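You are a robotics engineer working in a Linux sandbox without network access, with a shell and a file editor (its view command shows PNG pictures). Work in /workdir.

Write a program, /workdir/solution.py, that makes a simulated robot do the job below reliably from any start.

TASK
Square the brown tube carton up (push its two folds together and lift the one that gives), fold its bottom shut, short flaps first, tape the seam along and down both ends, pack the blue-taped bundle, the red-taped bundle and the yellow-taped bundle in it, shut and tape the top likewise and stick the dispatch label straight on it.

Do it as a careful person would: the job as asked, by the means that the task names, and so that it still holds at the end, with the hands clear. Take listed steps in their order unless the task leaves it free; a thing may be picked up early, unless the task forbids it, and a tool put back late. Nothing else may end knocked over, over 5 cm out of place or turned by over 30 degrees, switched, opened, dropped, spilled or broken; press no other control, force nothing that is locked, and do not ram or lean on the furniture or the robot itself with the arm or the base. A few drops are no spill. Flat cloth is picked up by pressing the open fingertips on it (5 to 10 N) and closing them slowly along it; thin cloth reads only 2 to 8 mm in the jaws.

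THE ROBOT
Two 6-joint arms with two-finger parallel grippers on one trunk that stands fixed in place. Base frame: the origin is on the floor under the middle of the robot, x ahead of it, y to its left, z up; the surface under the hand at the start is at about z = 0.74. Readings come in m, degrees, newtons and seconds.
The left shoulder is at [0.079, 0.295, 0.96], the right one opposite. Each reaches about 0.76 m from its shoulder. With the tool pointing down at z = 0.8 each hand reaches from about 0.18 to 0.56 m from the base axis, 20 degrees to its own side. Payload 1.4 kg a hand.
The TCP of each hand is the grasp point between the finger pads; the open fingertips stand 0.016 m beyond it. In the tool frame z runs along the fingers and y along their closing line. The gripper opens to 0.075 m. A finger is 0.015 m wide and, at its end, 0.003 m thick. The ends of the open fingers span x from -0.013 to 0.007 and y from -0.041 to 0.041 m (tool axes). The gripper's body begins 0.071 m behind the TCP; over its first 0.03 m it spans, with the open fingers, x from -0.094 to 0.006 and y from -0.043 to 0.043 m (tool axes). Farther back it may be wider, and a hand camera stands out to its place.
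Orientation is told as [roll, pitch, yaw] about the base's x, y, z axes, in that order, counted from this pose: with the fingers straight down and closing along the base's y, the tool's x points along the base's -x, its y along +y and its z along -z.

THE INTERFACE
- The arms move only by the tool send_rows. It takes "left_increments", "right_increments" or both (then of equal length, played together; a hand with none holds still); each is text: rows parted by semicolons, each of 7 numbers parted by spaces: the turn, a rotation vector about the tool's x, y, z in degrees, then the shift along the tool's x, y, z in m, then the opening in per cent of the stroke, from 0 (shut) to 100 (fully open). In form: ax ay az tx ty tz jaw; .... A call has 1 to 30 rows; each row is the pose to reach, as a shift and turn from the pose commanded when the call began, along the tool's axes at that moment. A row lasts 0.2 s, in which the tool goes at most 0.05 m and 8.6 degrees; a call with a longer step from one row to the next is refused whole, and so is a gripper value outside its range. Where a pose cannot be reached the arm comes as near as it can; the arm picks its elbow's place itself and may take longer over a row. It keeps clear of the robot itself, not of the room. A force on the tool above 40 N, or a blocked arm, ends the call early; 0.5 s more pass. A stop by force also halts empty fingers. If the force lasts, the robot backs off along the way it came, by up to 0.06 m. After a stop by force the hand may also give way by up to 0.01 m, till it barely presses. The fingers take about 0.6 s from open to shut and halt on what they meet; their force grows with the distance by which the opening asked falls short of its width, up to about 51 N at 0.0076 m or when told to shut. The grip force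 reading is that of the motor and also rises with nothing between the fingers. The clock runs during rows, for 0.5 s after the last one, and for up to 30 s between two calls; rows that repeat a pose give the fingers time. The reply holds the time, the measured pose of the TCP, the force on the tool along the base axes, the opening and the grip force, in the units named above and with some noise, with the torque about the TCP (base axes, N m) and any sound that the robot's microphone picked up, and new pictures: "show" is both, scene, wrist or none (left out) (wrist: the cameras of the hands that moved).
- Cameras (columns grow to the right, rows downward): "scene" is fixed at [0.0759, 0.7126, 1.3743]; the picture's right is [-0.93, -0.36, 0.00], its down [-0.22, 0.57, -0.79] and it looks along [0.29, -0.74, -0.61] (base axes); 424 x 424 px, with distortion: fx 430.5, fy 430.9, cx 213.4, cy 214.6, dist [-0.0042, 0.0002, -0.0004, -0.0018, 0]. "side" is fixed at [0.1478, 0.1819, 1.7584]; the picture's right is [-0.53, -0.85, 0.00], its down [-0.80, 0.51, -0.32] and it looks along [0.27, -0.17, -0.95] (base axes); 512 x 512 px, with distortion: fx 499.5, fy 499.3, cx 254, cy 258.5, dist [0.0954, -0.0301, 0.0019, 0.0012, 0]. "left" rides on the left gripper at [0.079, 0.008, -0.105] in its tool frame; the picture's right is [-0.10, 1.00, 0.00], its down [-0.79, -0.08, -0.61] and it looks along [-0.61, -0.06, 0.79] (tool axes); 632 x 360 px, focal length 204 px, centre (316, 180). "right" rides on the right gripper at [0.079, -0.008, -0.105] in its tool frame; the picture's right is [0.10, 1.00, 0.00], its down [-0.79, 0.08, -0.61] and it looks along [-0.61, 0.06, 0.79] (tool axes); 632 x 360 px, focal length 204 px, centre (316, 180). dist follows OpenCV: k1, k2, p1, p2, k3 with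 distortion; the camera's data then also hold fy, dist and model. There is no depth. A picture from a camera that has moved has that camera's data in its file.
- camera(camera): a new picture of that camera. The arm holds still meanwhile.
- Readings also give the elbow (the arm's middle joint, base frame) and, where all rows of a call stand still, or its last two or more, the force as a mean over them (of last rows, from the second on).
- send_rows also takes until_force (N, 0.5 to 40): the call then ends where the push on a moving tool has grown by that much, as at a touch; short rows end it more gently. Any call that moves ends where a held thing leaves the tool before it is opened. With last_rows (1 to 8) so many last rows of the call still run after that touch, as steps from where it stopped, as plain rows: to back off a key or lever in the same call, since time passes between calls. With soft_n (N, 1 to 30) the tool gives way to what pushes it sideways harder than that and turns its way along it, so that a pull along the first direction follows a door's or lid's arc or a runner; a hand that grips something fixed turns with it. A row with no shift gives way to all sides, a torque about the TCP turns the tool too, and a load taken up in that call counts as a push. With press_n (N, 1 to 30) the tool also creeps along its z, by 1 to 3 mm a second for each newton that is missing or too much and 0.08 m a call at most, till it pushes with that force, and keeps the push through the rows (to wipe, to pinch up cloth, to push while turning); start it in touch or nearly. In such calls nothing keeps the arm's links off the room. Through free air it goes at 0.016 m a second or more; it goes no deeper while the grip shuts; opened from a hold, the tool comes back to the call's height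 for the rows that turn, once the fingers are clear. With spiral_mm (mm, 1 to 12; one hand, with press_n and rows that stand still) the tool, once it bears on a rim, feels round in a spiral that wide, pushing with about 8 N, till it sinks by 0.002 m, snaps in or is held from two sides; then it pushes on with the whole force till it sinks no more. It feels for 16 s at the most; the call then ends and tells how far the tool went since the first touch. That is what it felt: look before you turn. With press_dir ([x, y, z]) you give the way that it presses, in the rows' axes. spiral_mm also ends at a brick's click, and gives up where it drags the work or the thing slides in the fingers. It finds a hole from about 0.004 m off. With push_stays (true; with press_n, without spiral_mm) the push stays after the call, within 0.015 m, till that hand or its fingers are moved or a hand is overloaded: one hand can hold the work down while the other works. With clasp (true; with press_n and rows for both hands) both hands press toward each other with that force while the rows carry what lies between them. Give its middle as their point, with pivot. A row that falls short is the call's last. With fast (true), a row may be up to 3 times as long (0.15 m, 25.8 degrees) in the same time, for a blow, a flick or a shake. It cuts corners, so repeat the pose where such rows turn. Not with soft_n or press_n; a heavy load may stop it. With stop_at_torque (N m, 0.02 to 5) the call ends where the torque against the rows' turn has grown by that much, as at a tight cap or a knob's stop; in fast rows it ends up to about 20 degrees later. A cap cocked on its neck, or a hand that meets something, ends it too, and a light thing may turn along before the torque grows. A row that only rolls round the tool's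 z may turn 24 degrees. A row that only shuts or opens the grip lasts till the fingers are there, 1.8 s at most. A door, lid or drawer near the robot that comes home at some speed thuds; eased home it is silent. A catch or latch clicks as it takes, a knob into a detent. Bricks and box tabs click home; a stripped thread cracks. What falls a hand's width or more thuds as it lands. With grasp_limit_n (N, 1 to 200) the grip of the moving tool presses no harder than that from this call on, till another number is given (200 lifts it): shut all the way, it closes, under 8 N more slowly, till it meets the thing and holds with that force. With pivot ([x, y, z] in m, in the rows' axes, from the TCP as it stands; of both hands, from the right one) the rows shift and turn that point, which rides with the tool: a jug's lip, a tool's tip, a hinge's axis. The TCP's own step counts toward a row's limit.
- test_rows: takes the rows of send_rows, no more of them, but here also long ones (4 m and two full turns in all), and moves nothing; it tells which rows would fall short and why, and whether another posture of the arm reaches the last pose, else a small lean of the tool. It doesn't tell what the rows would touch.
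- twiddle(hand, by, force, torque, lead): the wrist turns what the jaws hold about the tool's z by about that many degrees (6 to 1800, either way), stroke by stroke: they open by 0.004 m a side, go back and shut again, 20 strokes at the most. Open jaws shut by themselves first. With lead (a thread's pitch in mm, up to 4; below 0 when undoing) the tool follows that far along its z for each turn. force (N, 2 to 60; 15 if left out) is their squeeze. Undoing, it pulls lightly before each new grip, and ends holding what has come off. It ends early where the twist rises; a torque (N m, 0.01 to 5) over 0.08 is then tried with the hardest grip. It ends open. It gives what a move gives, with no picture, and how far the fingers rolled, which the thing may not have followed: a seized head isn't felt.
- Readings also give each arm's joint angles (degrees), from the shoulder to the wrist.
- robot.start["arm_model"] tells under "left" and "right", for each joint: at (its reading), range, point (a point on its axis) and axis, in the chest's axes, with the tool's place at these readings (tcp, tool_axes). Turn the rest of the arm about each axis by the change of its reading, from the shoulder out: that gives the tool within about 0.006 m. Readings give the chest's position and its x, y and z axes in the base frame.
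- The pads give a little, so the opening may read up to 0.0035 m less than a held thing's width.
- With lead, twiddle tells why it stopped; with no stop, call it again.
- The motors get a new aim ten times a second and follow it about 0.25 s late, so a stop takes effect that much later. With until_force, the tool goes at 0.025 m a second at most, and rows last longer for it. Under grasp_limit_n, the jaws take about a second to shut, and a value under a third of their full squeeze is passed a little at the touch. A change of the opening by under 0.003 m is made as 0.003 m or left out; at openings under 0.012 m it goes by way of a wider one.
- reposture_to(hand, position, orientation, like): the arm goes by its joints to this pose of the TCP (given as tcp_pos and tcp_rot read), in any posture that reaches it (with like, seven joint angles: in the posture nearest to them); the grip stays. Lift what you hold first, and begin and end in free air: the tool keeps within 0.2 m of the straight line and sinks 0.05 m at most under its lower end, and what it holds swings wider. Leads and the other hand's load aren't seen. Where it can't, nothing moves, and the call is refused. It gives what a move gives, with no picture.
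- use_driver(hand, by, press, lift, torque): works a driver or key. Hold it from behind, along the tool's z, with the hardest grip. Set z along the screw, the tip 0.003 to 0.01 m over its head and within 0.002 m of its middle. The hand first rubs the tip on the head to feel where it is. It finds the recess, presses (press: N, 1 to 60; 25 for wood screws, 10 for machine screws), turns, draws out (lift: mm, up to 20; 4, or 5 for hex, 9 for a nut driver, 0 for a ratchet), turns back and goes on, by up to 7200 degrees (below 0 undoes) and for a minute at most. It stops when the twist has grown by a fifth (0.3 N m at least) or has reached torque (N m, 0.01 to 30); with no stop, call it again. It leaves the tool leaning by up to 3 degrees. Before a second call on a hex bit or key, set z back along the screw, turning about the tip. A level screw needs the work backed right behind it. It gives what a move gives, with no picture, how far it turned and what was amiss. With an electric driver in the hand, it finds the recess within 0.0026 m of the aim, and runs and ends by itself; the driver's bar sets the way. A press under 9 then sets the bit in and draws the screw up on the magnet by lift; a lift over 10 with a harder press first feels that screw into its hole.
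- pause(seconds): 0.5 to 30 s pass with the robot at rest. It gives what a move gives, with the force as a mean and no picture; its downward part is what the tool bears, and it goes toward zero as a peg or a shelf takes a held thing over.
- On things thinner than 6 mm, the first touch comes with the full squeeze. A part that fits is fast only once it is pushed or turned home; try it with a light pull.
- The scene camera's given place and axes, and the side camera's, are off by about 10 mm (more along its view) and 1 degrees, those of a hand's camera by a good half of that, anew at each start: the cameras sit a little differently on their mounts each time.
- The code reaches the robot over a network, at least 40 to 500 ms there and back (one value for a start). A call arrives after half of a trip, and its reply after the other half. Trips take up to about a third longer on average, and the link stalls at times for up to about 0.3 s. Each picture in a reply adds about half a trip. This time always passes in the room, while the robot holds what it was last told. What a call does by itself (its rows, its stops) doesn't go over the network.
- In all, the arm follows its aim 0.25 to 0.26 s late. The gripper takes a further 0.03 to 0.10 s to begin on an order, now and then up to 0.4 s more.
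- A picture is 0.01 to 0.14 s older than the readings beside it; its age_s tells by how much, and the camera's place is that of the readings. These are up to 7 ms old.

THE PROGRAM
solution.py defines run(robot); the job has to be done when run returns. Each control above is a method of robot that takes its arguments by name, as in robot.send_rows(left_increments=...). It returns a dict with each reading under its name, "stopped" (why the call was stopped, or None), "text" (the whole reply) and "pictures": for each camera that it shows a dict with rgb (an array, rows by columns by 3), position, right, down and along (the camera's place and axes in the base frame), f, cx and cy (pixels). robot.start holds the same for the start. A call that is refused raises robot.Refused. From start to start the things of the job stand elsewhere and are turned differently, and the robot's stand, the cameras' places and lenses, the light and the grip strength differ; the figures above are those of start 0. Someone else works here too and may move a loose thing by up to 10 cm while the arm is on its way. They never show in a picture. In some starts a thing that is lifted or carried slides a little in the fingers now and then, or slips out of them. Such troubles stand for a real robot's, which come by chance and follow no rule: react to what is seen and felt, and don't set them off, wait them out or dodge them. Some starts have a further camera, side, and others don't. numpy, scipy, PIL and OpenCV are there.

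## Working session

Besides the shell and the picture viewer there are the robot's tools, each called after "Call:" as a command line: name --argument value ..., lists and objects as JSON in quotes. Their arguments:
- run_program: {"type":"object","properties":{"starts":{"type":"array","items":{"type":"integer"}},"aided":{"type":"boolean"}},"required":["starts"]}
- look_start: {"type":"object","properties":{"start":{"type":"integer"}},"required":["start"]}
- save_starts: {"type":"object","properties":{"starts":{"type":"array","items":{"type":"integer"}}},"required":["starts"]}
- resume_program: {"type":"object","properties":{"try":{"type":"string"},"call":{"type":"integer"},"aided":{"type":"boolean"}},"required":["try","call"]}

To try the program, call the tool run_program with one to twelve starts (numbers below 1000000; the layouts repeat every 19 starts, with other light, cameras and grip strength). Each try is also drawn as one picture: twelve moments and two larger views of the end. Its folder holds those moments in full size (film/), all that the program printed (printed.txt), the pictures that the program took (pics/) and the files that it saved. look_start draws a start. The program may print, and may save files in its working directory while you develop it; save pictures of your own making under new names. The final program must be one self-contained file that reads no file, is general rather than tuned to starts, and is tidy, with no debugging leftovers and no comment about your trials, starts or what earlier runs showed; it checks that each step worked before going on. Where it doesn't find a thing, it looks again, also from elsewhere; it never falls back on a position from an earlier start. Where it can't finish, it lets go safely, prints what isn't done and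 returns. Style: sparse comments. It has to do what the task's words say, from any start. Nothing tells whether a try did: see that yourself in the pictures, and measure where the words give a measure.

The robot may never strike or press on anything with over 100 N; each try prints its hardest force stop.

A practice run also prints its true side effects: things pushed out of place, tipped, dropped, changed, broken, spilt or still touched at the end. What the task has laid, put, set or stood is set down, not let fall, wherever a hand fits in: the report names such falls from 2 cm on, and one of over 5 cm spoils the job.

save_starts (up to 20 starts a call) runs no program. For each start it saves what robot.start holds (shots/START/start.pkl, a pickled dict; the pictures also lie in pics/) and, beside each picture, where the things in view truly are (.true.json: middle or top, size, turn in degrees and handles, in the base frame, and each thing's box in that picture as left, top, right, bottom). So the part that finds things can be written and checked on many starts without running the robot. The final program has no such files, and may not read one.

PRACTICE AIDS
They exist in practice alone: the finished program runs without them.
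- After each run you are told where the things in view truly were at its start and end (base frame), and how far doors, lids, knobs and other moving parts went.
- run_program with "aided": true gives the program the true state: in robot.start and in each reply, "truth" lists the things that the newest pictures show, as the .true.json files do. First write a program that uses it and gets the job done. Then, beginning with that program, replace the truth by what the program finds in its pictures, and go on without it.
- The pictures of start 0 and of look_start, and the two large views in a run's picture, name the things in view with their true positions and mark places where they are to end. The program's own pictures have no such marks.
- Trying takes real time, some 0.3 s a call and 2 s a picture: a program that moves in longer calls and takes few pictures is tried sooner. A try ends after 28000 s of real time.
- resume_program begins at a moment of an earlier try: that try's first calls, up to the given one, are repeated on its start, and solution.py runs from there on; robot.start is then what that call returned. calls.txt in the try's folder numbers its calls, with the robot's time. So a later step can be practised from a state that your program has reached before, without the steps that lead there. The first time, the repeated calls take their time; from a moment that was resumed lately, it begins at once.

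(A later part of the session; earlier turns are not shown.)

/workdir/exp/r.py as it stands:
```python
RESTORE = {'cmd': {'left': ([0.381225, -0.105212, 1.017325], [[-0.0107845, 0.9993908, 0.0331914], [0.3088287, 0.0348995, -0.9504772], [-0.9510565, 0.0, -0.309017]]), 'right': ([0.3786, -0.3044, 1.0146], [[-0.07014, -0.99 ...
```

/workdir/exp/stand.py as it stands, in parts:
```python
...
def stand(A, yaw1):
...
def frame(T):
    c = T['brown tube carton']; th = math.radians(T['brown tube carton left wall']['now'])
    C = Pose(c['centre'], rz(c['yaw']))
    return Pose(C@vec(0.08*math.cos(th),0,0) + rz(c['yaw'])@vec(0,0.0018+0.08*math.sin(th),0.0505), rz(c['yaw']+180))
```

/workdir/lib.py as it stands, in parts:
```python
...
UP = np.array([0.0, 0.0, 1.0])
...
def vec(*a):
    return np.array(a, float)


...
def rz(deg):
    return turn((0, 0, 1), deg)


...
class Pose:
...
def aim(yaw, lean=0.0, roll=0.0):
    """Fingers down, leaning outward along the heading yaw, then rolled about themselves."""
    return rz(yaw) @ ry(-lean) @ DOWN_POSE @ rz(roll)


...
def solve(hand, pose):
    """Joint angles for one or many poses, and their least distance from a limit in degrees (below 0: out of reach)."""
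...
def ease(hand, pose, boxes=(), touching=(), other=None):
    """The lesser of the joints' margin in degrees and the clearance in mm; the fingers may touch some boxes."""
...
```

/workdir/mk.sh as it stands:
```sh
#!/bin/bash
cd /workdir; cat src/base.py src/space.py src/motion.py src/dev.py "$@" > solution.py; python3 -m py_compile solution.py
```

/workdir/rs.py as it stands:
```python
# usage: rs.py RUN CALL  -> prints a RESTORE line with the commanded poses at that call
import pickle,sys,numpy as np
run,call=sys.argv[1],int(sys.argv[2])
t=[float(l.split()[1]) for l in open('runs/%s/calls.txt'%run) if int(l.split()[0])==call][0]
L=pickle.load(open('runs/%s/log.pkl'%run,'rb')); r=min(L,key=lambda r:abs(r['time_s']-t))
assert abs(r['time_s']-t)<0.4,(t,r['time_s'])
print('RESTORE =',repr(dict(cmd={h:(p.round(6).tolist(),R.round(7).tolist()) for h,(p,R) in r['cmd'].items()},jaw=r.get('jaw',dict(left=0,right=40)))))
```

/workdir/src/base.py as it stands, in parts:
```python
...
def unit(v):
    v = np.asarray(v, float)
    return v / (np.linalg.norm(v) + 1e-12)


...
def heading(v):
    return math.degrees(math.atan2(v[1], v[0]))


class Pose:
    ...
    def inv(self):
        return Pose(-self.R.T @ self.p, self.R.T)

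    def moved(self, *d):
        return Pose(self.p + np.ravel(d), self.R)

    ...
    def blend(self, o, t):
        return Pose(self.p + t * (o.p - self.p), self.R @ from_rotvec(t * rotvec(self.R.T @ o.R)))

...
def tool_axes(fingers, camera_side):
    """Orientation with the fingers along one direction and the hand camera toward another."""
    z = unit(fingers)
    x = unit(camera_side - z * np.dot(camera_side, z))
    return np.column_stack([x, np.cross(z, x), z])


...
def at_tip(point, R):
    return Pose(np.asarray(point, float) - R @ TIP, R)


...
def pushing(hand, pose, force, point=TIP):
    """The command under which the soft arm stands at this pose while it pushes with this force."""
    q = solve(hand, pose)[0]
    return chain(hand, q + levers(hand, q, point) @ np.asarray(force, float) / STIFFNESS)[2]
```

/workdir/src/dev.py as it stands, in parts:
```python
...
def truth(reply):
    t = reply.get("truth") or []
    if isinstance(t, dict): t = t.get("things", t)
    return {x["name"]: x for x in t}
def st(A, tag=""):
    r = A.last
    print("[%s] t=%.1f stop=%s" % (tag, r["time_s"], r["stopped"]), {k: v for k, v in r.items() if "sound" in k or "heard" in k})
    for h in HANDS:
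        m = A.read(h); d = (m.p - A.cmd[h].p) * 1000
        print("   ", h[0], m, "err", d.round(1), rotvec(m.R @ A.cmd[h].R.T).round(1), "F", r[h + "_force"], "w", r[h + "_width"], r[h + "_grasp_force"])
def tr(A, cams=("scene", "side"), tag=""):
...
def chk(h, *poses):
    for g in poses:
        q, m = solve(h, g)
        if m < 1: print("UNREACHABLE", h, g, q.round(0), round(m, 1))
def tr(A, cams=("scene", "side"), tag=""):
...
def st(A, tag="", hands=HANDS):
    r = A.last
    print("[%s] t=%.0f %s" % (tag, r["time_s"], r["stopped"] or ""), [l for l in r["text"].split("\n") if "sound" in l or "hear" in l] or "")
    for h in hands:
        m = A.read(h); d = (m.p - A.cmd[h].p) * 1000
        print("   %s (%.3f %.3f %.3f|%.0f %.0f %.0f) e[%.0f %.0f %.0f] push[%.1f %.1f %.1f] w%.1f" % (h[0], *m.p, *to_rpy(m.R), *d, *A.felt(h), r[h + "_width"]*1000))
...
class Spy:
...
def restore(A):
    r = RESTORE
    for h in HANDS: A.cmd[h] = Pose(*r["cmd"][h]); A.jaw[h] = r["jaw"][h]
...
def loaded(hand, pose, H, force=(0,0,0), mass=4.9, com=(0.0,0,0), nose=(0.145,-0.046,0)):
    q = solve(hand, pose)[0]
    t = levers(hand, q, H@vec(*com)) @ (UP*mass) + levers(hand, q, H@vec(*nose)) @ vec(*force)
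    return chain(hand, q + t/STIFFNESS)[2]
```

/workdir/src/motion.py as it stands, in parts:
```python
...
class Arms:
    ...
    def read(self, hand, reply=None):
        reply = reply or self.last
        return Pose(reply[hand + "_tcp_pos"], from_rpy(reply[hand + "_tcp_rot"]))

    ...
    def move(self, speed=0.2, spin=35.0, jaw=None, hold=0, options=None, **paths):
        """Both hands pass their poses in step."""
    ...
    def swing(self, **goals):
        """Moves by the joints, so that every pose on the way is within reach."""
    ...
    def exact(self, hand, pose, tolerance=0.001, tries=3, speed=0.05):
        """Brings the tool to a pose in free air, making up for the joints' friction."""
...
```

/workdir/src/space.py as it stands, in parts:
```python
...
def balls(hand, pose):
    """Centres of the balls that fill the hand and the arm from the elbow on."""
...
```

```bash
cd /workdir
cat > t.py <<'E'
from lib import *
np.set_printoptions(precision=3,suppress=True,linewidth=200)
def gunpose(p, head, h, nose=(0.145,-0.046,0)):
    z = -rz(head)[:,0]; s = rz(head+90)[:,0]
    x = -(s*math.cos(math.radians(h)) + UP*math.sin(math.radians(h)))
    R = np.column_stack([x, np.cross(z,x), z])
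    return Pose(vec(*p) - R@vec(*nose), R)
for cx,cy,head in ((0.418,-0.033,89),(0.418,-0.033,70),(0.40,0,50),(0.40,0,30),(0.42,0.05,0),(0.46,0.05,0),(0.46,-0.05,0)):
  s=rz(head+90)[:,0]; c=vec(cx,cy,0.927)
  for name,g in (('rev0',aim(180,0)),('rev15',aim(180,15)),('rev-15',aim(180,-15)),('n20',aim(0,20)),('n45',aim(0,45))):
    grip=Pose((-0.058,-0.017,-0.006),g); out=[]
    for d,z,h in ((-0.135,-0.05,80),(-0.135,0,80),(-0.11,0.011,65),(0,0.011,58),(0.12,0.011,50),(0.135,-0.05,38),(0.135,-0.05,58)):
        P=gunpose(c+s*d+UP*z,head,h)@grip; q,m=solve('right',P); out.append(round(float(ease('right',P))))
    print(cx,cy,head,name,out,q.round())
E
python3 t.py
```

```text
0.418 -0.033 89 rev0 [11, 11, 14, 23, 25, 2, 16] [ 44. -44. 159. -25.  45. -32.]
0.418 -0.033 89 rev15 [-8, 1, -12, -6, 14, -182, 6] [ 37. -23. 169. -80.  57. -12.]
0.418 -0.033 89 rev-15 [16, 2, 27, 38, 36, 11, 28] [ 54. -45. 147.   2.  26. -39.]
0.418 -0.033 89 n20 [-2, -2, -1, -5, -10, -5, -15] [ 39. -39. 157.  -6.  37. 133.]
0.418 -0.033 89 n45 [-1, -15, 6, 0, -15, -18, -17] [ 55. -41. 139.  28.   5. 135.]
0.418 -0.033 70 rev0 [28, 28, 36, 41, 32, 17, 23] [ 69. -26. 152. -36.   1. -32.]
0.418 -0.033 70 rev15 [9, 19, 19, 29, 22, 9, 14] [ 62. -16. 161. -68.  15. -29.]
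0.418 -0.033 70 rev-15 [36, 34, 47, 53, 45, 17, 36] [ 75. -24. 139. -11. -12. -30.]
0.418 -0.033 70 n20 [-24, -24, -18, -20, -23, -15, -30] [ 65. -26. 152. -20.  -5. 148.]
0.418 -0.033 70 n45 [-11, -11, -12, -21, -38, -40, -41] [ 75. -21. 129.  24. -26. 159.]
0.4 0 50 rev0 [51, 55, 52, 48, 55, 25, 45] [ 81.   5. 128. -43. -31. -32.]
0.4 0 50 rev15 [17, 29, 33, 35, 32, 14, 17] [ 78.  10. 137. -71. -19. -37.]
0.4 0 50 rev-15 [61, 61, 67, 63, 44, 14, 48] [ 83.   6. 113. -12. -40. -22.]
0.4 0 50 n20 [-40, -40, -32, -33, -35, -24, -42] [ 79.   3. 129. -20. -38. 160.]
0.4 0 50 n45 [-33, -33, -34, -47, -59, -54, -57] [  83.   11.   97.   39.  -44. -175.]
0.4 0 30 rev0 [40, 49, 50, 53, 37, 33, 39] [ 79.  25. 102. -37. -49. -32.]
0.4 0 30 rev15 [19, 34, 36, 33, 34, 24, 21] [ 78.  27. 113. -67. -39. -43.]
0.4 0 30 rev-15 [55, 66, 66, 45, 25, 22, 33] [ 80.  28.  82.   3. -55. -14.]
0.4 0 30 n20 [-50, -50, -41, -44, -47, -38, -55] [ 79.  23. 102.  -3. -56. 173.]
0.4 0 30 n45 [-52, -52, -54, -53, -33, -25, -34] [  80.   42.   49.   72.  -51. -152.]
0.42 0.05 0 rev0 [39, 39, 30, 22, -32, -46, -18] [ 71.  75.  14.   1. -71. -32.]
0.42 0.05 0 rev15 [12, 25, 27, 32, -12, -28, -3] [ 71.  82.  14. -32. -60. -56.]
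0.42 0.05 0 rev-15 [40, 40, 27, -9, -76, -91, -57] [ 71.  68.  14.  57. -73.  15.]
0.42 0.05 0 n20 [-49, -49, -53, -44, -55, -74, -38] [  71.   72.   14.   71.  -71. -149.]
0.42 0.05 0 n45 [-29, -29, -21, -44, -111, -130, -90] [  71.   69.   14.  109.  -52. -118.]
0.46 0.05 0 rev0 [44, 44, 35, 22, -38, -52, -25] [ 68.  75.  14.   1. -68. -32.]
0.46 0.05 0 rev15 [15, 27, 30, 36, -18, -34, -10] [ 68.  82.  14. -30. -57. -53.]
0.46 0.05 0 rev-15 [45, 45, 32, -13, -77, -90, -60] [ 67.  69.  14.  49. -71.   7.]
0.46 0.05 0 n20 [-53, -53, -59, -52, -55, -71, -40] [  68.   72.   14.   61.  -70. -158.]
0.46 0.05 0 n45 [-34, -34, -27, -49, -115, -135, -94] [  67.   69.   14.  104.  -53. -123.]
0.46 -0.05 0 rev0 [37, 47, 46, 32, 5, -6, 19] [ 64.  50.  60. -20. -64. -32.]
0.46 -0.05 0 rev15 [18, 33, 32, 31, 26, 13, 31] [ 63.  49.  76. -57. -53. -51.]
0.46 -0.05 0 rev-15 [53, 58, 41, 26, -31, -41, -14] [ 63.  66.  14.  46. -68.   0.]
0.46 -0.05 0 n20 [-61, -61, -56, -62, -54, -58, -49] [  64.   53.   48.   38.  -67. -167.]
0.46 -0.05 0 n45 [-48, -48, -41, -24, -71, -88, -49] [  63.   66.   14.  102.  -53. -129.]
```

```bash
cd /workdir; N=$(grep send_rows runs/049_start5/calls.txt | tail -1 | cut -d' ' -f1); echo $N; python3 rs.py 049_start5 $N > exp/r.py
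cat > exp/t1.py <<'E'

GRIP = Pose((-0.060,-0.017,-0.006), aim(180,-8))
def run(robot):
    robot = Spy(robot); A = Arms(robot); restore(A)
    G = Pose((0.493,-0.498,0.769), rz(5)); N = Pose((-0.062,-0.017,-0.006), aim(0,10))
    g = G@N; A.grip(right=70); A.move(right=[g.moved(0,0,0.08), g.moved(0,0,0.03)], speed=0.15); A.exact('right', g); A.grip(right=0)
    G2 = Pose((0.44,-0.40,0.769), rz(70)); H = N.inv()
    A.move(right=[loaded('right',(G.blend(G2,t)@N).moved(0,0,0.03),H) for t in (0,0.33,0.66,1)]+[G2@N], speed=0.08); A.grip(right=70)
    A.move(right=(G2@N).moved(0,0,0.09)); T = truth(robot.camera(camera='right')); t = T['blue tape gun']; print(t)
    S = frame(tr(A,('scene','side'))); print(S)
    def face(side, a, f=0, r=0.066, out=0):
        s, c = math.sin(math.radians(a)), math.cos(math.radians(a))
        p = S@vec(side*0.0, side*(0.082-r*s+(0.003+out)*c), 0.002+r*c+(0.003+out)*s)
        n = S.R@vec(0,side,0); h = 'left' if n[1]>0 else 'right'
        g = at_tip(p, aim(-85*np.sign(n[1]), 58)); chk(h,g)
        return pushing(h, g, f*(-n*c-UP*s))
    L = 1 if S.R[1,1]>0 else -1
    A.grip(left=40,right=40); A.swing(right=face(-L,0,out=0.05), left=face(L,0,out=0.05))
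    A.move(right=face(-L,0,out=0.008), left=face(L,0,out=0.008), speed=0.1); st(A,'at'); tr(A,('side',))
    for aa,f in (((0,),3),((10,20),5),((30,45),7),((60,75),8),((90,),10),((90,),14)):
        A.move(right=[face(-L,a,f) for a in aa], left=[face(L,a,f) for a in aa], speed=0.05); st(A,str(aa[-1])); tr(A,('side',))
    A.move(right=[face(-L,a) for a in (70,50,30,10)], left=[face(L,a) for a in (70,50,30,10)], speed=0.08); tr(A,('side',))
E
./mk.sh exp/r.py exp/stand.py exp/t1.py
```

```text
152
```

Call:
resume_program --try "049_start5" --call 152 --aided true

```text
start 5: the program crashed; ended at 251 s after 12 calls; force stops 0; side effects: none; picture: runs/050_start5/film.png
truly, at the start (base frame, m): brown tube carton middle [0.46, -0.09, 0.742], turned -90.0 degrees; blue-taped bundle middle [0.435, 0.068, 0.758], turned 86.0 degrees; brown tube carton inside top [0.415, -0.09, 0.823], turned -90.0 degrees; red-taped bundle middle [0.426, 0.141, 0.758], turned -94.0 degrees; yellow-taped bundle middle [0.574, 0.281, 0.758], turned -51.0 degrees; dispatch label middle [0.685, -0.3, 0.815], turned -90.0 degrees; brown tube carton front bottom flap middle [0.369, -0.09, 0.742], turned to 0.0 degrees (shut 90.0, open 0.0); brown tube carton left bottom flap middle [0.373, -0.05, 0.748], turned to 0.0 degrees (shut 90.0, open 0.0); brown tube carton back bottom flap middle [0.369, -0.25, 0.751], turned to 0.0 degrees (shut 90.0, open 0.0); brown tube carton left wall middle [0.46, -0.05, 0.748], turned to 2.0 degrees (shut 90.0, open 0.0); brown tube carton back wall middle [0.46, -0.25, 0.751], turned to 178.0 degrees (shut 90.0, open 0.0); brown tube carton front top flap middle [0.551, -0.09, 0.742], turned to 0.0 degrees (shut 90.0,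 open 0.0); brown tube carton left top flap middle [0.547, -0.05, 0.748], turned to 0.0 degrees (shut 90.0, open 0.0); brown tube carton back top flap middle [0.551, -0.25, 0.751], turned to 0.0 degrees (shut 90.0, open 0.0); leaflet middle [0.0, 0.799, 0.873], turned 0.0 degrees
truly, at the end (base frame, m): brown tube carton middle [0.424, 0.048, 0.871], turned 179.0 degrees; blue-taped bundle middle [0.37, 0.31, 0.758], turned 90.0 degrees; brown tube carton inside top [0.422, -0.033, 0.916], turned 179.0 degrees; red-taped bundle middle [0.368, 0.38, 0.758], turned -90.0 degrees; yellow-taped bundle middle [0.58, 0.308, 0.758], turned -66.0 degrees; dispatch label middle [0.685, -0.3, 0.815], turned -90.0 degrees; blue tape gun middle [0.438, -0.402, 0.769], turned 68.0 degrees; brown tube carton front bottom flap middle [0.424, 0.049, 0.963], turned to -0.4 degrees (shut 90.0, open 0.0); label feeder middle [0.711, -0.3, 0.777], turned -90.0 degrees; brown tube carton right bottom flap middle [0.322, -0.032, 0.95], turned to 38.8 degrees (shut 90.0, open 0.0); brown tube carton front top flap middle [0.424, 0.048, 0.78], turned to 0.3 degrees (shut 90.0, open 0.0); brown tube carton back wall middle [0.412, -0.115, 0.871], turned to 92.7 degrees (shut 90.0, open 0.0); brown tube carton right wall middle [0.296, -0.03, 0.871], turned to 87.3 degrees (shut 90.0, open 0.0); brown tube carton back top flap middle [0.412, -0.114, 0.78], turned to 1.1 degrees (shut 90.0, open 0.0); brown tube carton back bottom flap middle [0.412, -0.116, 0.963], turned to -1.2 degrees (shut 90.0, open 0.0); brown tube carton left bottom flap middle [0.502, -0.034, 0.932], turned to 69.6 degrees (shut 90.0, open 0.0)
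truly, parts that move: brown tube carton front bottom flap turns from 90 (shut) to 0 (open) degrees: 0 at the start, -0.4 to 0.2 on the way, -0.4 at the end; brown tube carton left bottom flap turns from 90 (shut) to 0 (open) degrees: 0 at the start, -1 to 127.1 on the way, 69.6 at the end; brown tube carton back bottom flap turns from 90 (shut) to 0 (open) degrees: 0 at the start, -1.5 to 0 on the way, -1.2 at the end; brown tube carton left wall turns from 90 (shut) to 0 (open) degrees: 2 at the start, 2 to 87.6 on the way, 87.3 at the end; brown tube carton back wall turns from 90 (shut) to 0 (open) degrees: 178 at the start, 92.4 to 178 on the way, 92.7 at the end; brown tube carton front top flap turns from 90 (shut) to 0 (open) degrees: 0 at the start, -0.3 to 1.3 on the way, 0.3 at the end; brown tube carton left top flap turns from 90 (shut) to 0 (open) degrees: 0 at the start, 0 to 0.1 on the way, 0.1 at the end; brown tube carton back top flap turns from 90 (shut) to 0 (open) degrees: 0 at the start, 0 to 1.7 on the way, 1.1 at the end
{'name': 'blue tape gun', 'centre': [0.438, -0.402, 0.769], 'size': [0.307, 0.125, 0.058], 'yaw': 68.0, 'tilt': 0, 'foot_top_z': [0.74, 0.798], 'handles': [[0.419, -0.495, 0.769]]}
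   T  ([0.424, 0.048, 0.871], 179.0, 90) [0.422, -0.033, 0.916] kb=-1 kt=1 kw=93 fb=-0 ft=0 lb=70 rb=39 rw=87
Traceback (most recent call last):
  File "solution.py", line 466, in run
    S = frame(tr(A,('scene','side'))); print(S)
  File "solution.py", line 454, in frame
    c = T['brown tube carton']; th = math.radians(T['brown tube carton left wall']['now'])
                                                  ~^^^^^^^^^^^^^^^^^^^^^^^^^^^^^^^
KeyError: 'brown tube carton left wall'
```

```bash
cd /workdir; python3 - <<'E'
s=open('exp/stand.py').read()
s=s.replace("th = math.radians(T['brown tube carton left wall']['now'])\n    C = Pose","w = [t['now'] if 'back' not in n else 180-t['now'] for n,t in T.items() if n.endswith('wall') and 'now' in t]; th = math.radians(w[0])\n    C = Pose")
open('exp/stand.py','w').write(s)
s=open('exp/t1.py').read()
a=s.index("    G = Pose((0.493"); b=s.index("    S = frame(")
open('exp/t1.py','w').write(s[:a]+s[b:])
E
N=$(grep send_rows runs/050_start5/calls.txt | tail -1 | cut -d' ' -f1); echo $N; python3 rs.py 050_start5 $N > exp/r.py; ./mk.sh exp/r.py exp/stand.py exp/t1.py
```

```text
161
```

Call:
resume_program --try "050_start5" --call 161 --aided true

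```text
start 5: the program ran to its end; ended at 272 s after 20 calls; force stops 0; side effects: tube carton is still touched; tube carton back is still touched; tube carton back bottom is still touched; tube carton front bottom is still touched; picture: runs/051_start5/film.png
truly, at the start (base frame, m): brown tube carton middle [0.46, -0.09, 0.742], turned -90.0 degrees; blue-taped bundle middle [0.435, 0.068, 0.758], turned 86.0 degrees; brown tube carton inside top [0.415, -0.09, 0.823], turned -90.0 degrees; red-taped bundle middle [0.426, 0.141, 0.758], turned -94.0 degrees; yellow-taped bundle middle [0.574, 0.281, 0.758], turned -51.0 degrees; dispatch label middle [0.685, -0.3, 0.815], turned -90.0 degrees; brown tube carton front bottom flap middle [0.369, -0.09, 0.742], turned to 0.0 degrees (shut 90.0, open 0.0); brown tube carton left bottom flap middle [0.373, -0.05, 0.748], turned to 0.0 degrees (shut 90.0, open 0.0); brown tube carton back bottom flap middle [0.369, -0.25, 0.751], turned to 0.0 degrees (shut 90.0, open 0.0); brown tube carton left wall middle [0.46, -0.05, 0.748], turned to 2.0 degrees (shut 90.0, open 0.0); brown tube carton back wall middle [0.46, -0.25, 0.751], turned to 178.0 degrees (shut 90.0, open 0.0); brown tube carton front top flap middle [0.551, -0.09, 0.742], turned to 0.0 degrees (shut 90.0, open 0.0); brown tube carton left top flap middle [0.547, -0.05, 0.748], turned to 0.0 degrees (shut 90.0, open 0.0); brown tube carton back top flap middle [0.551, -0.25, 0.751], turned to 0.0 degrees (shut 90.0, open 0.0); leaflet middle [0.0, 0.799, 0.873], turned 0.0 degrees
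truly, at the end (base frame, m): brown tube carton middle [0.433, 0.047, 0.908], turned -178.0 degrees; blue-taped bundle middle [0.37, 0.31, 0.758], turned 90.0 degrees; red-taped bundle middle [0.368, 0.38, 0.758], turned -90.0 degrees; yellow-taped bundle middle [0.58, 0.308, 0.758], turned -66.0 degrees; dispatch label middle [0.685, -0.3, 0.815], turned -90.0 degrees; brown tube carton front bottom flap middle [0.47, 0.048, 0.991], turned to 1.6 degrees (shut 90.0, open 0.0); brown tube carton back bottom flap middle [0.472, -0.113, 0.995], turned to 1.5 degrees (shut 90.0, open 0.0); brown tube carton back wall middle [0.435, -0.116, 0.911], turned to 91.5 degrees (shut 90.0, open 0.0); brown tube carton right bottom flap middle [0.378, -0.035, 1.02], turned to 39.1 degrees (shut 90.0, open 0.0); brown tube carton right wall middle [0.323, -0.038, 0.959], turned to 88.5 degrees (shut 90.0, open 0.0); brown tube carton front top flap middle [0.396, 0.045, 0.824], turned to 0.6 degrees (shut 90.0, open 0.0); brown tube carton back top flap middle [0.397, -0.118, 0.828], turned to 1.1 degrees (shut 90.0, open 0.0); brown tube carton left bottom flap middle [0.535, -0.03, 0.931], turned to 69.4 degrees (shut 90.0, open 0.0); brown tube carton right top flap middle [0.287, -0.04, 0.879], turned to 0.0 degrees (shut 90.0, open 0.0); brown tube carton left wall middle [0.545, -0.032, 0.86], turned to 88.5 degrees (shut 90.0, open 0.0); brown tube carton left top flap middle [0.509, -0.034, 0.78], turned to 0.1 degrees (shut 90.0, open 0.0)
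truly, parts that move: brown tube carton front bottom flap turns from 90 (shut) to 0 (open) degrees: 0 at the start, -0.4 to 4 on the way, 1.6 at the end; brown tube carton left bottom flap turns from 90 (shut) to 0 (open) degrees: 0 at the start, 0 to 69.6 on the way, 69.4 at the end; brown tube carton back bottom flap turns from 90 (shut) to 0 (open) degrees: 0 at the start, -1.2 to 2.4 on the way, 1.5 at the end; brown tube carton left wall turns from 90 (shut) to 0 (open) degrees: 2 at the start, 2 to 89.2 on the way, 88.5 at the end; brown tube carton back wall turns from 90 (shut) to 0 (open) degrees: 178 at the start, 90.8 to 178 on the way, 91.5 at the end; brown tube carton front top flap turns from 90 (shut) to 0 (open) degrees: 0 at the start, 0 to 0.6 on the way, 0.6 at the end; brown tube carton left top flap turns from 90 (shut) to 0 (open) degrees: 0 at the start, 0 to 0.1 on the way, 0.1 at the end; brown tube carton back top flap turns from 90 (shut) to 0 (open) degrees: 0 at the start, 0 to 1.2 on the way, 1.1 at the end
   T  ([0.424, 0.048, 0.871], 179.0, 90) [0.422, -0.033, 0.916] kb=-1 kt=1 kw=93 fb=-0 ft=0 lb=70 rb=39 rw=87
(0.4188 -0.0336 0.9215 | 180.0 -0.0 179.0)
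[at] t=256  
   l (0.419 0.074 0.998|0 -58 -85) e[-0 1 2] push[0.5 -1.0 -0.6] w30.0
   r (0.418 -0.141 0.996|-0 -58 85) e[2 -0 -0] push[-0.5 -0.3 -0.2] w29.7
   T  ([0.424, 0.048, 0.871], 179.0, 90) [0.422, -0.033, 0.916] kb=-1 kt=1 kw=93 fb=-0 ft=0 lb=70 lw=87 rb=39 rt=0 rw=87
[0] t=257  
   l (0.417 0.063 1.000|0 -59 -86) e[1 7 -2] push[0.3 -2.6 -0.5] w30.0
   r (0.416 -0.131 0.999|-0 -59 85) e[3 -7 -3] push[-0.2 2.2 -0.8] w29.7
   T  ([0.42, 0.047, 0.871], 179.0, 90) [0.419, -0.035, 0.916] kb=2 kt=1 kw=91 fb=4 ft=0 lb=70 lw=89 rb=39 rt=0 rw=89
[20] t=259  
   l (0.421 0.063 0.980|-1 -54 -81) e[10 32 -13] push[0.3 -9.9 -1.6] w29.7
   r (0.420 -0.130 0.980|0 -54 82) e[9 -32 -14] push[-0.3 8.9 -1.2] w29.7
   T  ([0.42, 0.047, 0.871], 179.0, 90) [0.419, -0.035, 0.916] kb=2 kt=1 kw=91 fb=4 ft=0 lb=70 lt=0 lw=89 rb=39 rw=89
[45] t=262  
   l (0.417 0.066 0.938|-5 -46 -75) e[12 53 -23] push[1.2 -15.6 -3.2] w29.7
   r (0.418 -0.131 0.944|2 -47 77) e[12 -51 -21] push[0.4 14.2 -1.9] w29.4
   T  ([0.42, 0.048, 0.871], 179.0, 90) [0.419, -0.034, 0.916] kb=2 kt=1 kw=91 fb=4 ft=1 lb=70 lw=89 rb=39 rt=0 rw=89
[75] t=264  
   l (0.415 0.065 0.927|-7 -45 -71) e[15 54 16] push[6.1 -23.8 -18.1] w30.0
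   r (0.418 -0.130 0.926|3 -45 73) e[16 -54 9] push[4.8 20.8 -14.7] w29.4
   T  ([0.42, 0.048, 0.871], 180.0, 90) [0.42, -0.034, 0.916] kb=2 kt=1 kw=91 fb=4 ft=1 lb=70 lw=89 rb=39 rt=0 rw=89
[90] t=266  
   l (0.414 0.066 0.921|-7 -46 -70) e[20 43 43] push[7.9 -25.7 -25.3] w30.0
   r (0.417 -0.131 0.923|3 -46 72) e[21 -45 36] push[7.5 23.6 -23.5] w29.7
   T  ([0.42, 0.048, 0.871], 180.0, 90) [0.42, -0.034, 0.916] kb=2 kt=1 kw=91 fb=2 ft=0 lb=70 lw=89 rb=39 rt=0 rw=89
[90] t=268  
   l (0.414 0.066 0.920|-7 -46 -70) e[32 31 61] push[7.2 -24.9 -29.0] w30.0
   r (0.417 -0.131 0.920|4 -46 71) e[31 -36 51] push[7.2 23.0 -27.5] w29.7
   T  ([0.42, 0.048, 0.871], 180.0, 90) [0.42, -0.034, 0.916] kb=2 kt=1 kw=91 fb=2 ft=0 lb=70 lw=89 rb=39 rt=0 rw=89
   T  ([0.433, 0.047, 0.908], -178.0, 89) [0.454, -0.033, 0.949] kb=2 kt=1 kw=92 fb=2 ft=1 lb=69 lw=88 rb=39 rt=0 rw=88
```

```bash
cd /workdir
cat > exp/t2.py <<'E'

def run(robot):
    robot = Spy(robot); A = Arms(robot); restore(A)
    S = frame(tr(A,('scene','side'))); print(S)
    # left hand pinches the left long flap at the far end
    f = unit(vec(0.6,0,-0.8)); P = at_tip(vec(0.505,0.047,0.975), tool_axes(f, vec(-1,0,0))); chk('left',P, P.moved(0,0,0.05))
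    A.grip(left=50,right=0); A.swing(left=P.moved(0,0.03,0.06)); A.move(left=[P.moved(0,0,0.04),P], speed=0.08); A.grip(left=0); st(A,'pinch',['left']); tr(A,('side',))
    def near(a, f=0, r=0.058, out=0):
        s, c = math.sin(math.radians(a)), math.cos(math.radians(a))
        n = -rz(S and heading(S.R[:,0]))[:,0]; n = n if n[0]<0 else -n
        p = S.p + n*(0.122-r*s+(0.008+out)*c) + UP*(r*c+(0.008+out)*s) + vec(0,-0.01,0)
        g = at_tip(p, aim(10,np.interp(a,(60,130,160),(25,15,0)))); chk('right',g)
        print('gap', ease('right', g, other=balls('left',P)).round(), end=' ')
        return pushing('right', g, f*(-n*c-UP*s))
    A.swing(right=near(40,out=0.02).moved(-0.08,-0.1,0.02)); A.move(right=[near(40,out=0.02).moved(-0.05,0,0.02),near(40,out=0.01)], speed=0.1)
    for aa in ((50,70,90,110),(125,),(140,),(155,),(170,)):
        A.move(right=[near(a,4) for a in aa], speed=0.05); st(A,str(aa[-1])); tr(A,('side','right'))
    A.move(right=[near(a) for a in (150,120,90,60,40)], speed=0.08); tr(A,('side','right'))
E
python3 rs.py 050_start5 161 > exp/r.py; ./mk.sh exp/r.py exp/stand.py exp/t2.py
```

```text
(no output)
```

Call:
resume_program --try "050_start5" --call 161 --aided true

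```text
start 5: the program ran to its end; ended at 276 s after 27 calls; force stops 0; side effects: tube carton right bottom is still touched; tube carton front bottom is still touched; picture: runs/052_start5/film.png
truly, at the start (base frame, m): brown tube carton middle [0.46, -0.09, 0.742], turned -90.0 degrees; blue-taped bundle middle [0.435, 0.068, 0.758], turned 86.0 degrees; brown tube carton inside top [0.415, -0.09, 0.823], turned -90.0 degrees; red-taped bundle middle [0.426, 0.141, 0.758], turned -94.0 degrees; yellow-taped bundle middle [0.574, 0.281, 0.758], turned -51.0 degrees; dispatch label middle [0.685, -0.3, 0.815], turned -90.0 degrees; brown tube carton front bottom flap middle [0.369, -0.09, 0.742], turned to 0.0 degrees (shut 90.0, open 0.0); brown tube carton left bottom flap middle [0.373, -0.05, 0.748], turned to 0.0 degrees (shut 90.0, open 0.0); brown tube carton back bottom flap middle [0.369, -0.25, 0.751], turned to 0.0 degrees (shut 90.0, open 0.0); brown tube carton left wall middle [0.46, -0.05, 0.748], turned to 2.0 degrees (shut 90.0, open 0.0); brown tube carton back wall middle [0.46, -0.25, 0.751], turned to 178.0 degrees (shut 90.0, open 0.0); brown tube carton front top flap middle [0.551, -0.09, 0.742], turned to 0.0 degrees (shut 90.0, open 0.0); brown tube carton left top flap middle [0.547, -0.05, 0.748], turned to 0.0 degrees (shut 90.0, open 0.0); brown tube carton back top flap middle [0.551, -0.25, 0.751], turned to 0.0 degrees (shut 90.0, open 0.0); leaflet middle [0.0, 0.799, 0.873], turned 0.0 degrees
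truly, at the end (base frame, m): brown tube carton middle [0.423, 0.045, 0.871], turned -180.0 degrees; blue-taped bundle middle [0.37, 0.31, 0.758], turned 90.0 degrees; red-taped bundle middle [0.368, 0.38, 0.758], turned -90.0 degrees; yellow-taped bundle middle [0.58, 0.308, 0.758], turned -66.0 degrees; dispatch label middle [0.685, -0.3, 0.815], turned -90.0 degrees; brown tube carton right bottom flap middle [0.313, -0.038, 0.88], turned to 159.2 degrees (shut 90.0, open 0.0); brown tube carton right wall middle [0.299, -0.038, 0.871], turned to 87.6 degrees (shut 90.0, open 0.0); brown tube carton front bottom flap middle [0.423, 0.044, 0.963], turned to 0.7 degrees (shut 90.0, open 0.0); brown tube carton left bottom flap middle [0.505, -0.035, 0.932], turned to 69.6 degrees (shut 90.0, open 0.0); brown tube carton right top flap middle [0.299, -0.038, 0.784], turned to 0.0 degrees (shut 90.0, open 0.0); brown tube carton back wall middle [0.418, -0.119, 0.871], turned to 92.4 degrees (shut 90.0, open 0.0); brown tube carton back bottom flap middle [0.418, -0.12, 0.963], turned to -1.2 degrees (shut 90.0, open 0.0); brown tube carton left wall middle [0.543, -0.036, 0.871], turned to 87.6 degrees (shut 90.0, open 0.0); brown tube carton back top flap middle [0.418, -0.118, 0.78], turned to 0.9 degrees (shut 90.0, open 0.0); brown tube carton front top flap middle [0.423, 0.045, 0.78], turned to 0.3 degrees (shut 90.0, open 0.0); brown tube carton left top flap middle [0.543, -0.036, 0.784], turned to 0.1 degrees (shut 90.0, open 0.0)
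truly, parts that move: brown tube carton front bottom flap turns from 90 (shut) to 0 (open) degrees: 0 at the start, -0.4 to 0.7 on the way, 0.7 at the end; brown tube carton left bottom flap turns from 90 (shut) to 0 (open) degrees: 0 at the start, 0 to 69.6 on the way, 69.6 at the end; brown tube carton back bottom flap turns from 90 (shut) to 0 (open) degrees: 0 at the start, -1.2 to 0 on the way, -1.2 at the end; brown tube carton left wall turns from 90 (shut) to 0 (open) degrees: 2 at the start, 2 to 87.6 on the way, 87.6 at the end; brown tube carton back wall turns from 90 (shut) to 0 (open) degrees: 178 at the start, 92.4 to 178 on the way, 92.4 at the end; brown tube carton front top flap turns from 90 (shut) to 0 (open) degrees: 0 at the start, 0 to 0.3 on the way, 0.3 at the end; brown tube carton left top flap turns from 90 (shut) to 0 (open) degrees: 0 at the start, 0 to 0.1 on the way, 0.1 at the end; brown tube carton back top flap turns from 90 (shut) to 0 (open) degrees: 0 at the start, 0 to 1.1 on the way, 0.9 at the end
   T  ([0.424, 0.048, 0.871], 179.0, 90) [0.422, -0.033, 0.916] kb=-1 kt=1 kw=93 fb=-0 ft=0 lb=70 rb=39 rw=87
(0.4188 -0.0336 0.9215 | 180.0 -0.0 179.0)
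[pinch] t=257  
   l (0.494 0.049 0.984|1 -36 -0) e[0 2 -3] push[-0.1 -0.2 0.3] w2.6
   T  ([0.424, 0.045, 0.872], -179.0, 90) [0.425, -0.037, 0.916] kb=-1 kw=92 fb=0 ft=0 lb=70 lt=0 lw=88 rb=39 rw=88
gap 28.0 gap 28.0 gap 30.0 gap 33.0 gap 30.0 gap 20.0 gap 15.0 [110] t=266  
   l (0.494 0.049 0.984|0 -36 -0) e[1 2 -3] push[-0.3 -0.1 0.7] w2.6
   r (0.344 -0.045 0.925|-1 -18 10) e[11 5 13] push[-1.1 0.4 -4.3] w0.0
   T  ([0.424, 0.044, 0.871], -179.0, 90) [0.425, -0.038, 0.916] kb=-1 kt=1 kw=92 fb=1 ft=0 lb=70 lw=88 rb=107 rt=0 rw=88
gap 15.0 [125] t=268  
   l (0.494 0.049 0.984|0 -36 -0) e[0 2 -3] push[-0.3 -0.1 0.7] w2.6
   r (0.343 -0.044 0.911|0 -16 10) e[18 6 12] push[-2.5 0.0 -3.2] w0.0
   T  ([0.424, 0.044, 0.871], -179.0, 90) [0.425, -0.038, 0.916] kb=-1 kt=1 kw=92 fb=1 ft=0 lb=70 lw=88 rb=125 rt=0 rw=88
gap 19.0 [140] t=270  
   l (0.494 0.049 0.984|0 -36 -0) e[0 2 -3] push[-0.3 -0.1 0.7] w2.6
   r (0.334 -0.044 0.896|-0 -10 10) e[19 5 6] push[-3.2 -0.1 -0.9] w0.0
   T  ([0.424, 0.044, 0.871], -179.0, 90) [0.425, -0.038, 0.916] kb=-1 kt=1 kw=92 fb=1 ft=0 lb=70 lw=88 rb=144 rt=0 rw=88
gap 18.0 [155] t=272  
   l (0.494 0.049 0.984|1 -36 -0) e[0 2 -3] push[-0.3 -0.1 0.7] w2.6
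   r (0.324 -0.043 0.888|0 -2 10) e[20 4 3] push[-3.4 -0.2 0.1] w0.0
   T  ([0.424, 0.045, 0.871], -179.0, 90) [0.425, -0.037, 0.916] kb=-1 kt=1 kw=92 fb=1 ft=0 lb=70 lw=88 rb=160 rt=0 rw=88
gap 16.0 [170] t=274  
   l (0.494 0.049 0.984|1 -36 -0) e[0 2 -3] push[-0.1 -0.1 0.6] w2.6
   r (0.312 -0.042 0.885|0 0 10) e[23 4 3] push[-3.9 0.3 -2.6] w0.0
   T  ([0.423, 0.045, 0.871], -180.0, 90) [0.424, -0.037, 0.916] kb=-1 kt=1 kw=92 fb=1 ft=0 lb=70 lw=88 rb=172 rt=0 rw=88
gap 19.0 gap 15.0 gap 20.0 gap 35.0 gap 31.0    <25 send_rows> right hand out of reach, approached as far as the arm can: row 3 (row 3: the arm would meet the other arm; short by 0.012 m and 3.0 degrees)
   T  ([0.423, 0.045, 0.871], -180.0, 90) [0.424, -0.037, 0.916] kb=-1 kt=1 kw=92 fb=1 ft=0 lb=70 lw=88 rb=159 rt=0 rw=88
```

```bash
cd /workdir
N=$(grep send_rows runs/052_start5/calls.txt | tail -1 | cut -d' ' -f1); echo $N; python3 rs.py 052_start5 $N > exp/r.py
python3 - <<'E'
s=open('exp/t1.py').read()
s=s.replace("    S = frame(","""    l, r = A.read('left'), A.read('right'); A.grip(left=50); A.move(left=[l.moved(0,0,0.05), l.moved(-0.03,0.2,0.06)], speed=0.15)
    A.move(right=[r.moved(0.02,0,0.03), r.moved(0.02,0,0.08), r.moved(-0.03,0,0.13), r.moved(-0.03,-0.18,0.13)], speed=0.1)
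    S = frame(""")
s=s.replace("(((0,),3),((10,20),5),((30,45),7),((60,75),8),((90,),10),((90,),14))","(((0,),3),((10,),5),((20,),5),((30,45),6),((60,75),6),((90,),6),((90,),9))")
s=s.replace("st(A,str(aa[-1])); tr(A,('side',))","st(A,str(aa[-1])); T=tr(A,('side',))\n        if aa[-1]>=20 and T['brown tube carton front bottom flap']['now']<aa[-1]/2: return")
open('exp/t1.py','w').write(s)
E
./mk.sh exp/r.py exp/stand.py exp/t1.py
```

```text
186
```

Call:
resume_program --try "052_start5" --call 186 --aided true

```text
start 5: the program ran to its end; ended at 295 s after 15 calls; force stops 0; side effects: tube carton front bottom is still touched; picture: runs/053_start5/film.png
truly, at the start (base frame, m): brown tube carton middle [0.46, -0.09, 0.742], turned -90.0 degrees; blue-taped bundle middle [0.435, 0.068, 0.758], turned 86.0 degrees; brown tube carton inside top [0.415, -0.09, 0.823], turned -90.0 degrees; red-taped bundle middle [0.426, 0.141, 0.758], turned -94.0 degrees; yellow-taped bundle middle [0.574, 0.281, 0.758], turned -51.0 degrees; dispatch label middle [0.685, -0.3, 0.815], turned -90.0 degrees; brown tube carton front bottom flap middle [0.369, -0.09, 0.742], turned to 0.0 degrees (shut 90.0, open 0.0); brown tube carton left bottom flap middle [0.373, -0.05, 0.748], turned to 0.0 degrees (shut 90.0, open 0.0); brown tube carton back bottom flap middle [0.369, -0.25, 0.751], turned to 0.0 degrees (shut 90.0, open 0.0); brown tube carton left wall middle [0.46, -0.05, 0.748], turned to 2.0 degrees (shut 90.0, open 0.0); brown tube carton back wall middle [0.46, -0.25, 0.751], turned to 178.0 degrees (shut 90.0, open 0.0); brown tube carton front top flap middle [0.551, -0.09, 0.742], turned to 0.0 degrees (shut 90.0, open 0.0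); brown tube carton left top flap middle [0.547, -0.05, 0.748], turned to 0.0 degrees (shut 90.0, open 0.0); brown tube carton back top flap middle [0.551, -0.25, 0.751], turned to 0.0 degrees (shut 90.0, open 0.0); leaflet middle [0.0, 0.799, 0.873], turned 0.0 degrees
truly, at the end (base frame, m): brown tube carton middle [0.309, -0.08, 0.871], turned -139.0 degrees; blue-taped bundle middle [0.37, 0.31, 0.758], turned 90.0 degrees; red-taped bundle middle [0.368, 0.38, 0.758], turned -90.0 degrees; yellow-taped bundle middle [0.58, 0.308, 0.758], turned -66.0 degrees; dispatch label middle [0.685, -0.3, 0.815], turned -90.0 degrees; brown tube carton front bottom flap middle [0.309, -0.08, 0.963], turned to 1.0 degrees (shut 90.0, open 0.0); brown tube carton back bottom flap middle [0.411, -0.208, 0.963], turned to -1.0 degrees (shut 90.0, open 0.0); brown tube carton right bottom flap middle [0.299, -0.198, 0.914], turned to 95.6 degrees (shut 90.0, open 0.0); brown tube carton left bottom flap middle [0.426, -0.085, 0.941], turned to 55.4 degrees (shut 90.0, open 0.0); brown tube carton back wall middle [0.411, -0.208, 0.871], turned to 92.3 degrees (shut 90.0, open 0.0); brown tube carton right wall middle [0.267, -0.223, 0.871], turned to 87.7 degrees (shut 90.0, open 0.0); brown tube carton left wall middle [0.452, -0.064, 0.871], turned to 87.7 degrees (shut 90.0, open 0.0); brown tube carton front top flap middle [0.309, -0.08, 0.78], turned to 0.2 degrees (shut 90.0, open 0.0); brown tube carton back top flap middle [0.41, -0.207, 0.78], turned to 1.0 degrees (shut 90.0, open 0.0); brown tube carton right top flap middle [0.267, -0.223, 0.784], turned to 0.0 degrees (shut 90.0, open 0.0); brown tube carton left top flap middle [0.452, -0.064, 0.784], turned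 to 0.1 degrees (shut 90.0, open 0.0)
truly, parts that move: brown tube carton front bottom flap turns from 90 (shut) to 0 (open) degrees: 0 at the start, -0.4 to 1 on the way, 1 at the end; brown tube carton left bottom flap turns from 90 (shut) to 0 (open) degrees: 0 at the start, 0 to 69.6 on the way, 55.4 at the end; brown tube carton back bottom flap turns from 90 (shut) to 0 (open) degrees: 0 at the start, -1.6 to 0 on the way, -1 at the end; brown tube carton left wall turns from 90 (shut) to 0 (open) degrees: 2 at the start, 2 to 87.7 on the way, 87.7 at the end; brown tube carton back wall turns from 90 (shut) to 0 (open) degrees: 178 at the start, 92.3 to 178 on the way, 92.3 at the end; brown tube carton front top flap turns from 90 (shut) to 0 (open) degrees: 0 at the start, 0 to 0.3 on the way, 0.2 at the end; brown tube carton left top flap turns from 90 (shut) to 0 (open) degrees: 0 at the start, 0 to 0.1 on the way, 0.1 at the end; brown tube carton back top flap turns from 90 (shut) to 0 (open) degrees: 0 at the start, 0 to 1.1 on the way, 1 at the end
   T  ([0.303, -0.033, 0.871], -151.0, 90) [0.343, -0.104, 0.916] kb=-1 kt=1 kw=92 fb=0 ft=0 lb=55 lt=0 lw=88 rb=107 rt=0 rw=88
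(0.3396 -0.1062 0.9215 | 180.0 -0.0 -151.0)
[at] t=290  
   l (0.292 -0.007 0.993|-0 -58 -85) e[-1 3 -3] push[0.2 -0.5 -0.1] w29.7
   r (0.378 -0.204 1.003|2 -59 84) e[-5 -2 6] push[3.0 4.2 -5.4] w30.0
   T  ([0.298, -0.081, 0.876], -136.0, 91) [0.356, -0.141, 0.918] kb=-2 kt=1 kw=92 fb=0 ft=0 lb=55 lw=88 rb=106 rt=0 rw=88
[0] t=292  
   l (0.304 -0.021 1.004|4 -60 -89) e[-1 3 -1] push[0.7 -1.7 -1.0] w29.7
   r (0.367 -0.189 1.000|7 -60 80) e[-4 -3 0] push[1.9 2.8 -2.7] w30.0
   T  ([0.297, -0.079, 0.871], -136.0, 90) [0.354, -0.138, 0.916] kb=-1 kt=1 kw=92 fb=0 ft=0 lb=55 lw=88 rb=105 rt=0 rw=88
[10] t=293  
   l (0.312 -0.034 1.005|6 -60 -90) e[-1 2 -2] push[0.5 -1.3 -0.4] w29.7
   r (0.355 -0.177 0.999|10 -60 77) e[-4 -4 1] push[2.1 4.1 -3.6] w30.0
   T  ([0.299, -0.079, 0.871], -137.0, 90) [0.355, -0.138, 0.916] kb=-1 kt=1 kw=92 fb=0 ft=0 lb=55 lw=88 rb=104 rt=0 rw=88
[20] t=295  
   l (0.317 -0.040 0.996|4 -59 -89) e[-1 3 -2] push[0.6 -1.5 -0.8] w29.7
   r (0.350 -0.167 0.994|11 -60 76) e[-3 -2 2] push[1.8 3.2 -3.5] w30.0
   T  ([0.309, -0.08, 0.871], -139.0, 90) [0.362, -0.142, 0.916] kb=-1 kt=1 kw=92 fb=1 ft=0 lb=55 lw=88 rb=96 rt=0 rw=88
```

```bash
cd /workdir
python3 - <<'E'
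import pickle
L=pickle.load(open('runs/052_start5/log.pkl','rb')); print(L[-1]['right_tcp_pos'],L[-1]['right_tcp_rot'])
L=pickle.load(open('runs/053_start5/log.pkl','rb'))
for r in L[:4]: print(r['right_tcp_pos'],r['left_tcp_pos'],r['ok'])
s=open('exp/t1.py').read()
a=s.index("    l, r = A.read"); b=s.index("    S = frame(")
s=s[:a]+"""    l, r = A.read('left'), A.read('right')
    A.move(right=[r.moved(0.0,0,0.04), r.moved(-0.02,0,0.07), r.moved(-0.09,0,0.09), r.moved(-0.11,-0.05,0.11), r.moved(-0.11,-0.2,0.12)], speed=0.1); tr(A,('side',))
    A.grip(left=50); A.move(left=[l.moved(0,0,0.05), l.moved(-0.03,0.2,0.06)], speed=0.15)
"""+s[b:]
open('exp/t1.py','w').write(s)
E
./mk.sh exp/r.py exp/stand.py exp/t1.py
```

```text
[0.3257, -0.042, 0.8856] [-0.5, -3.4, 9.8]
[0.3248, -0.0425, 0.8869] [0.4939, 0.049, 0.9836] True
[0.3245, -0.0423, 0.8869] [0.4646, 0.2497, 1.0435] True
[0.2922, -0.2233, 1.0167] [0.4647, 0.2498, 1.0432] True
[0.2921, -0.2233, 1.0167] [0.4644, 0.2499, 1.0431] True
```

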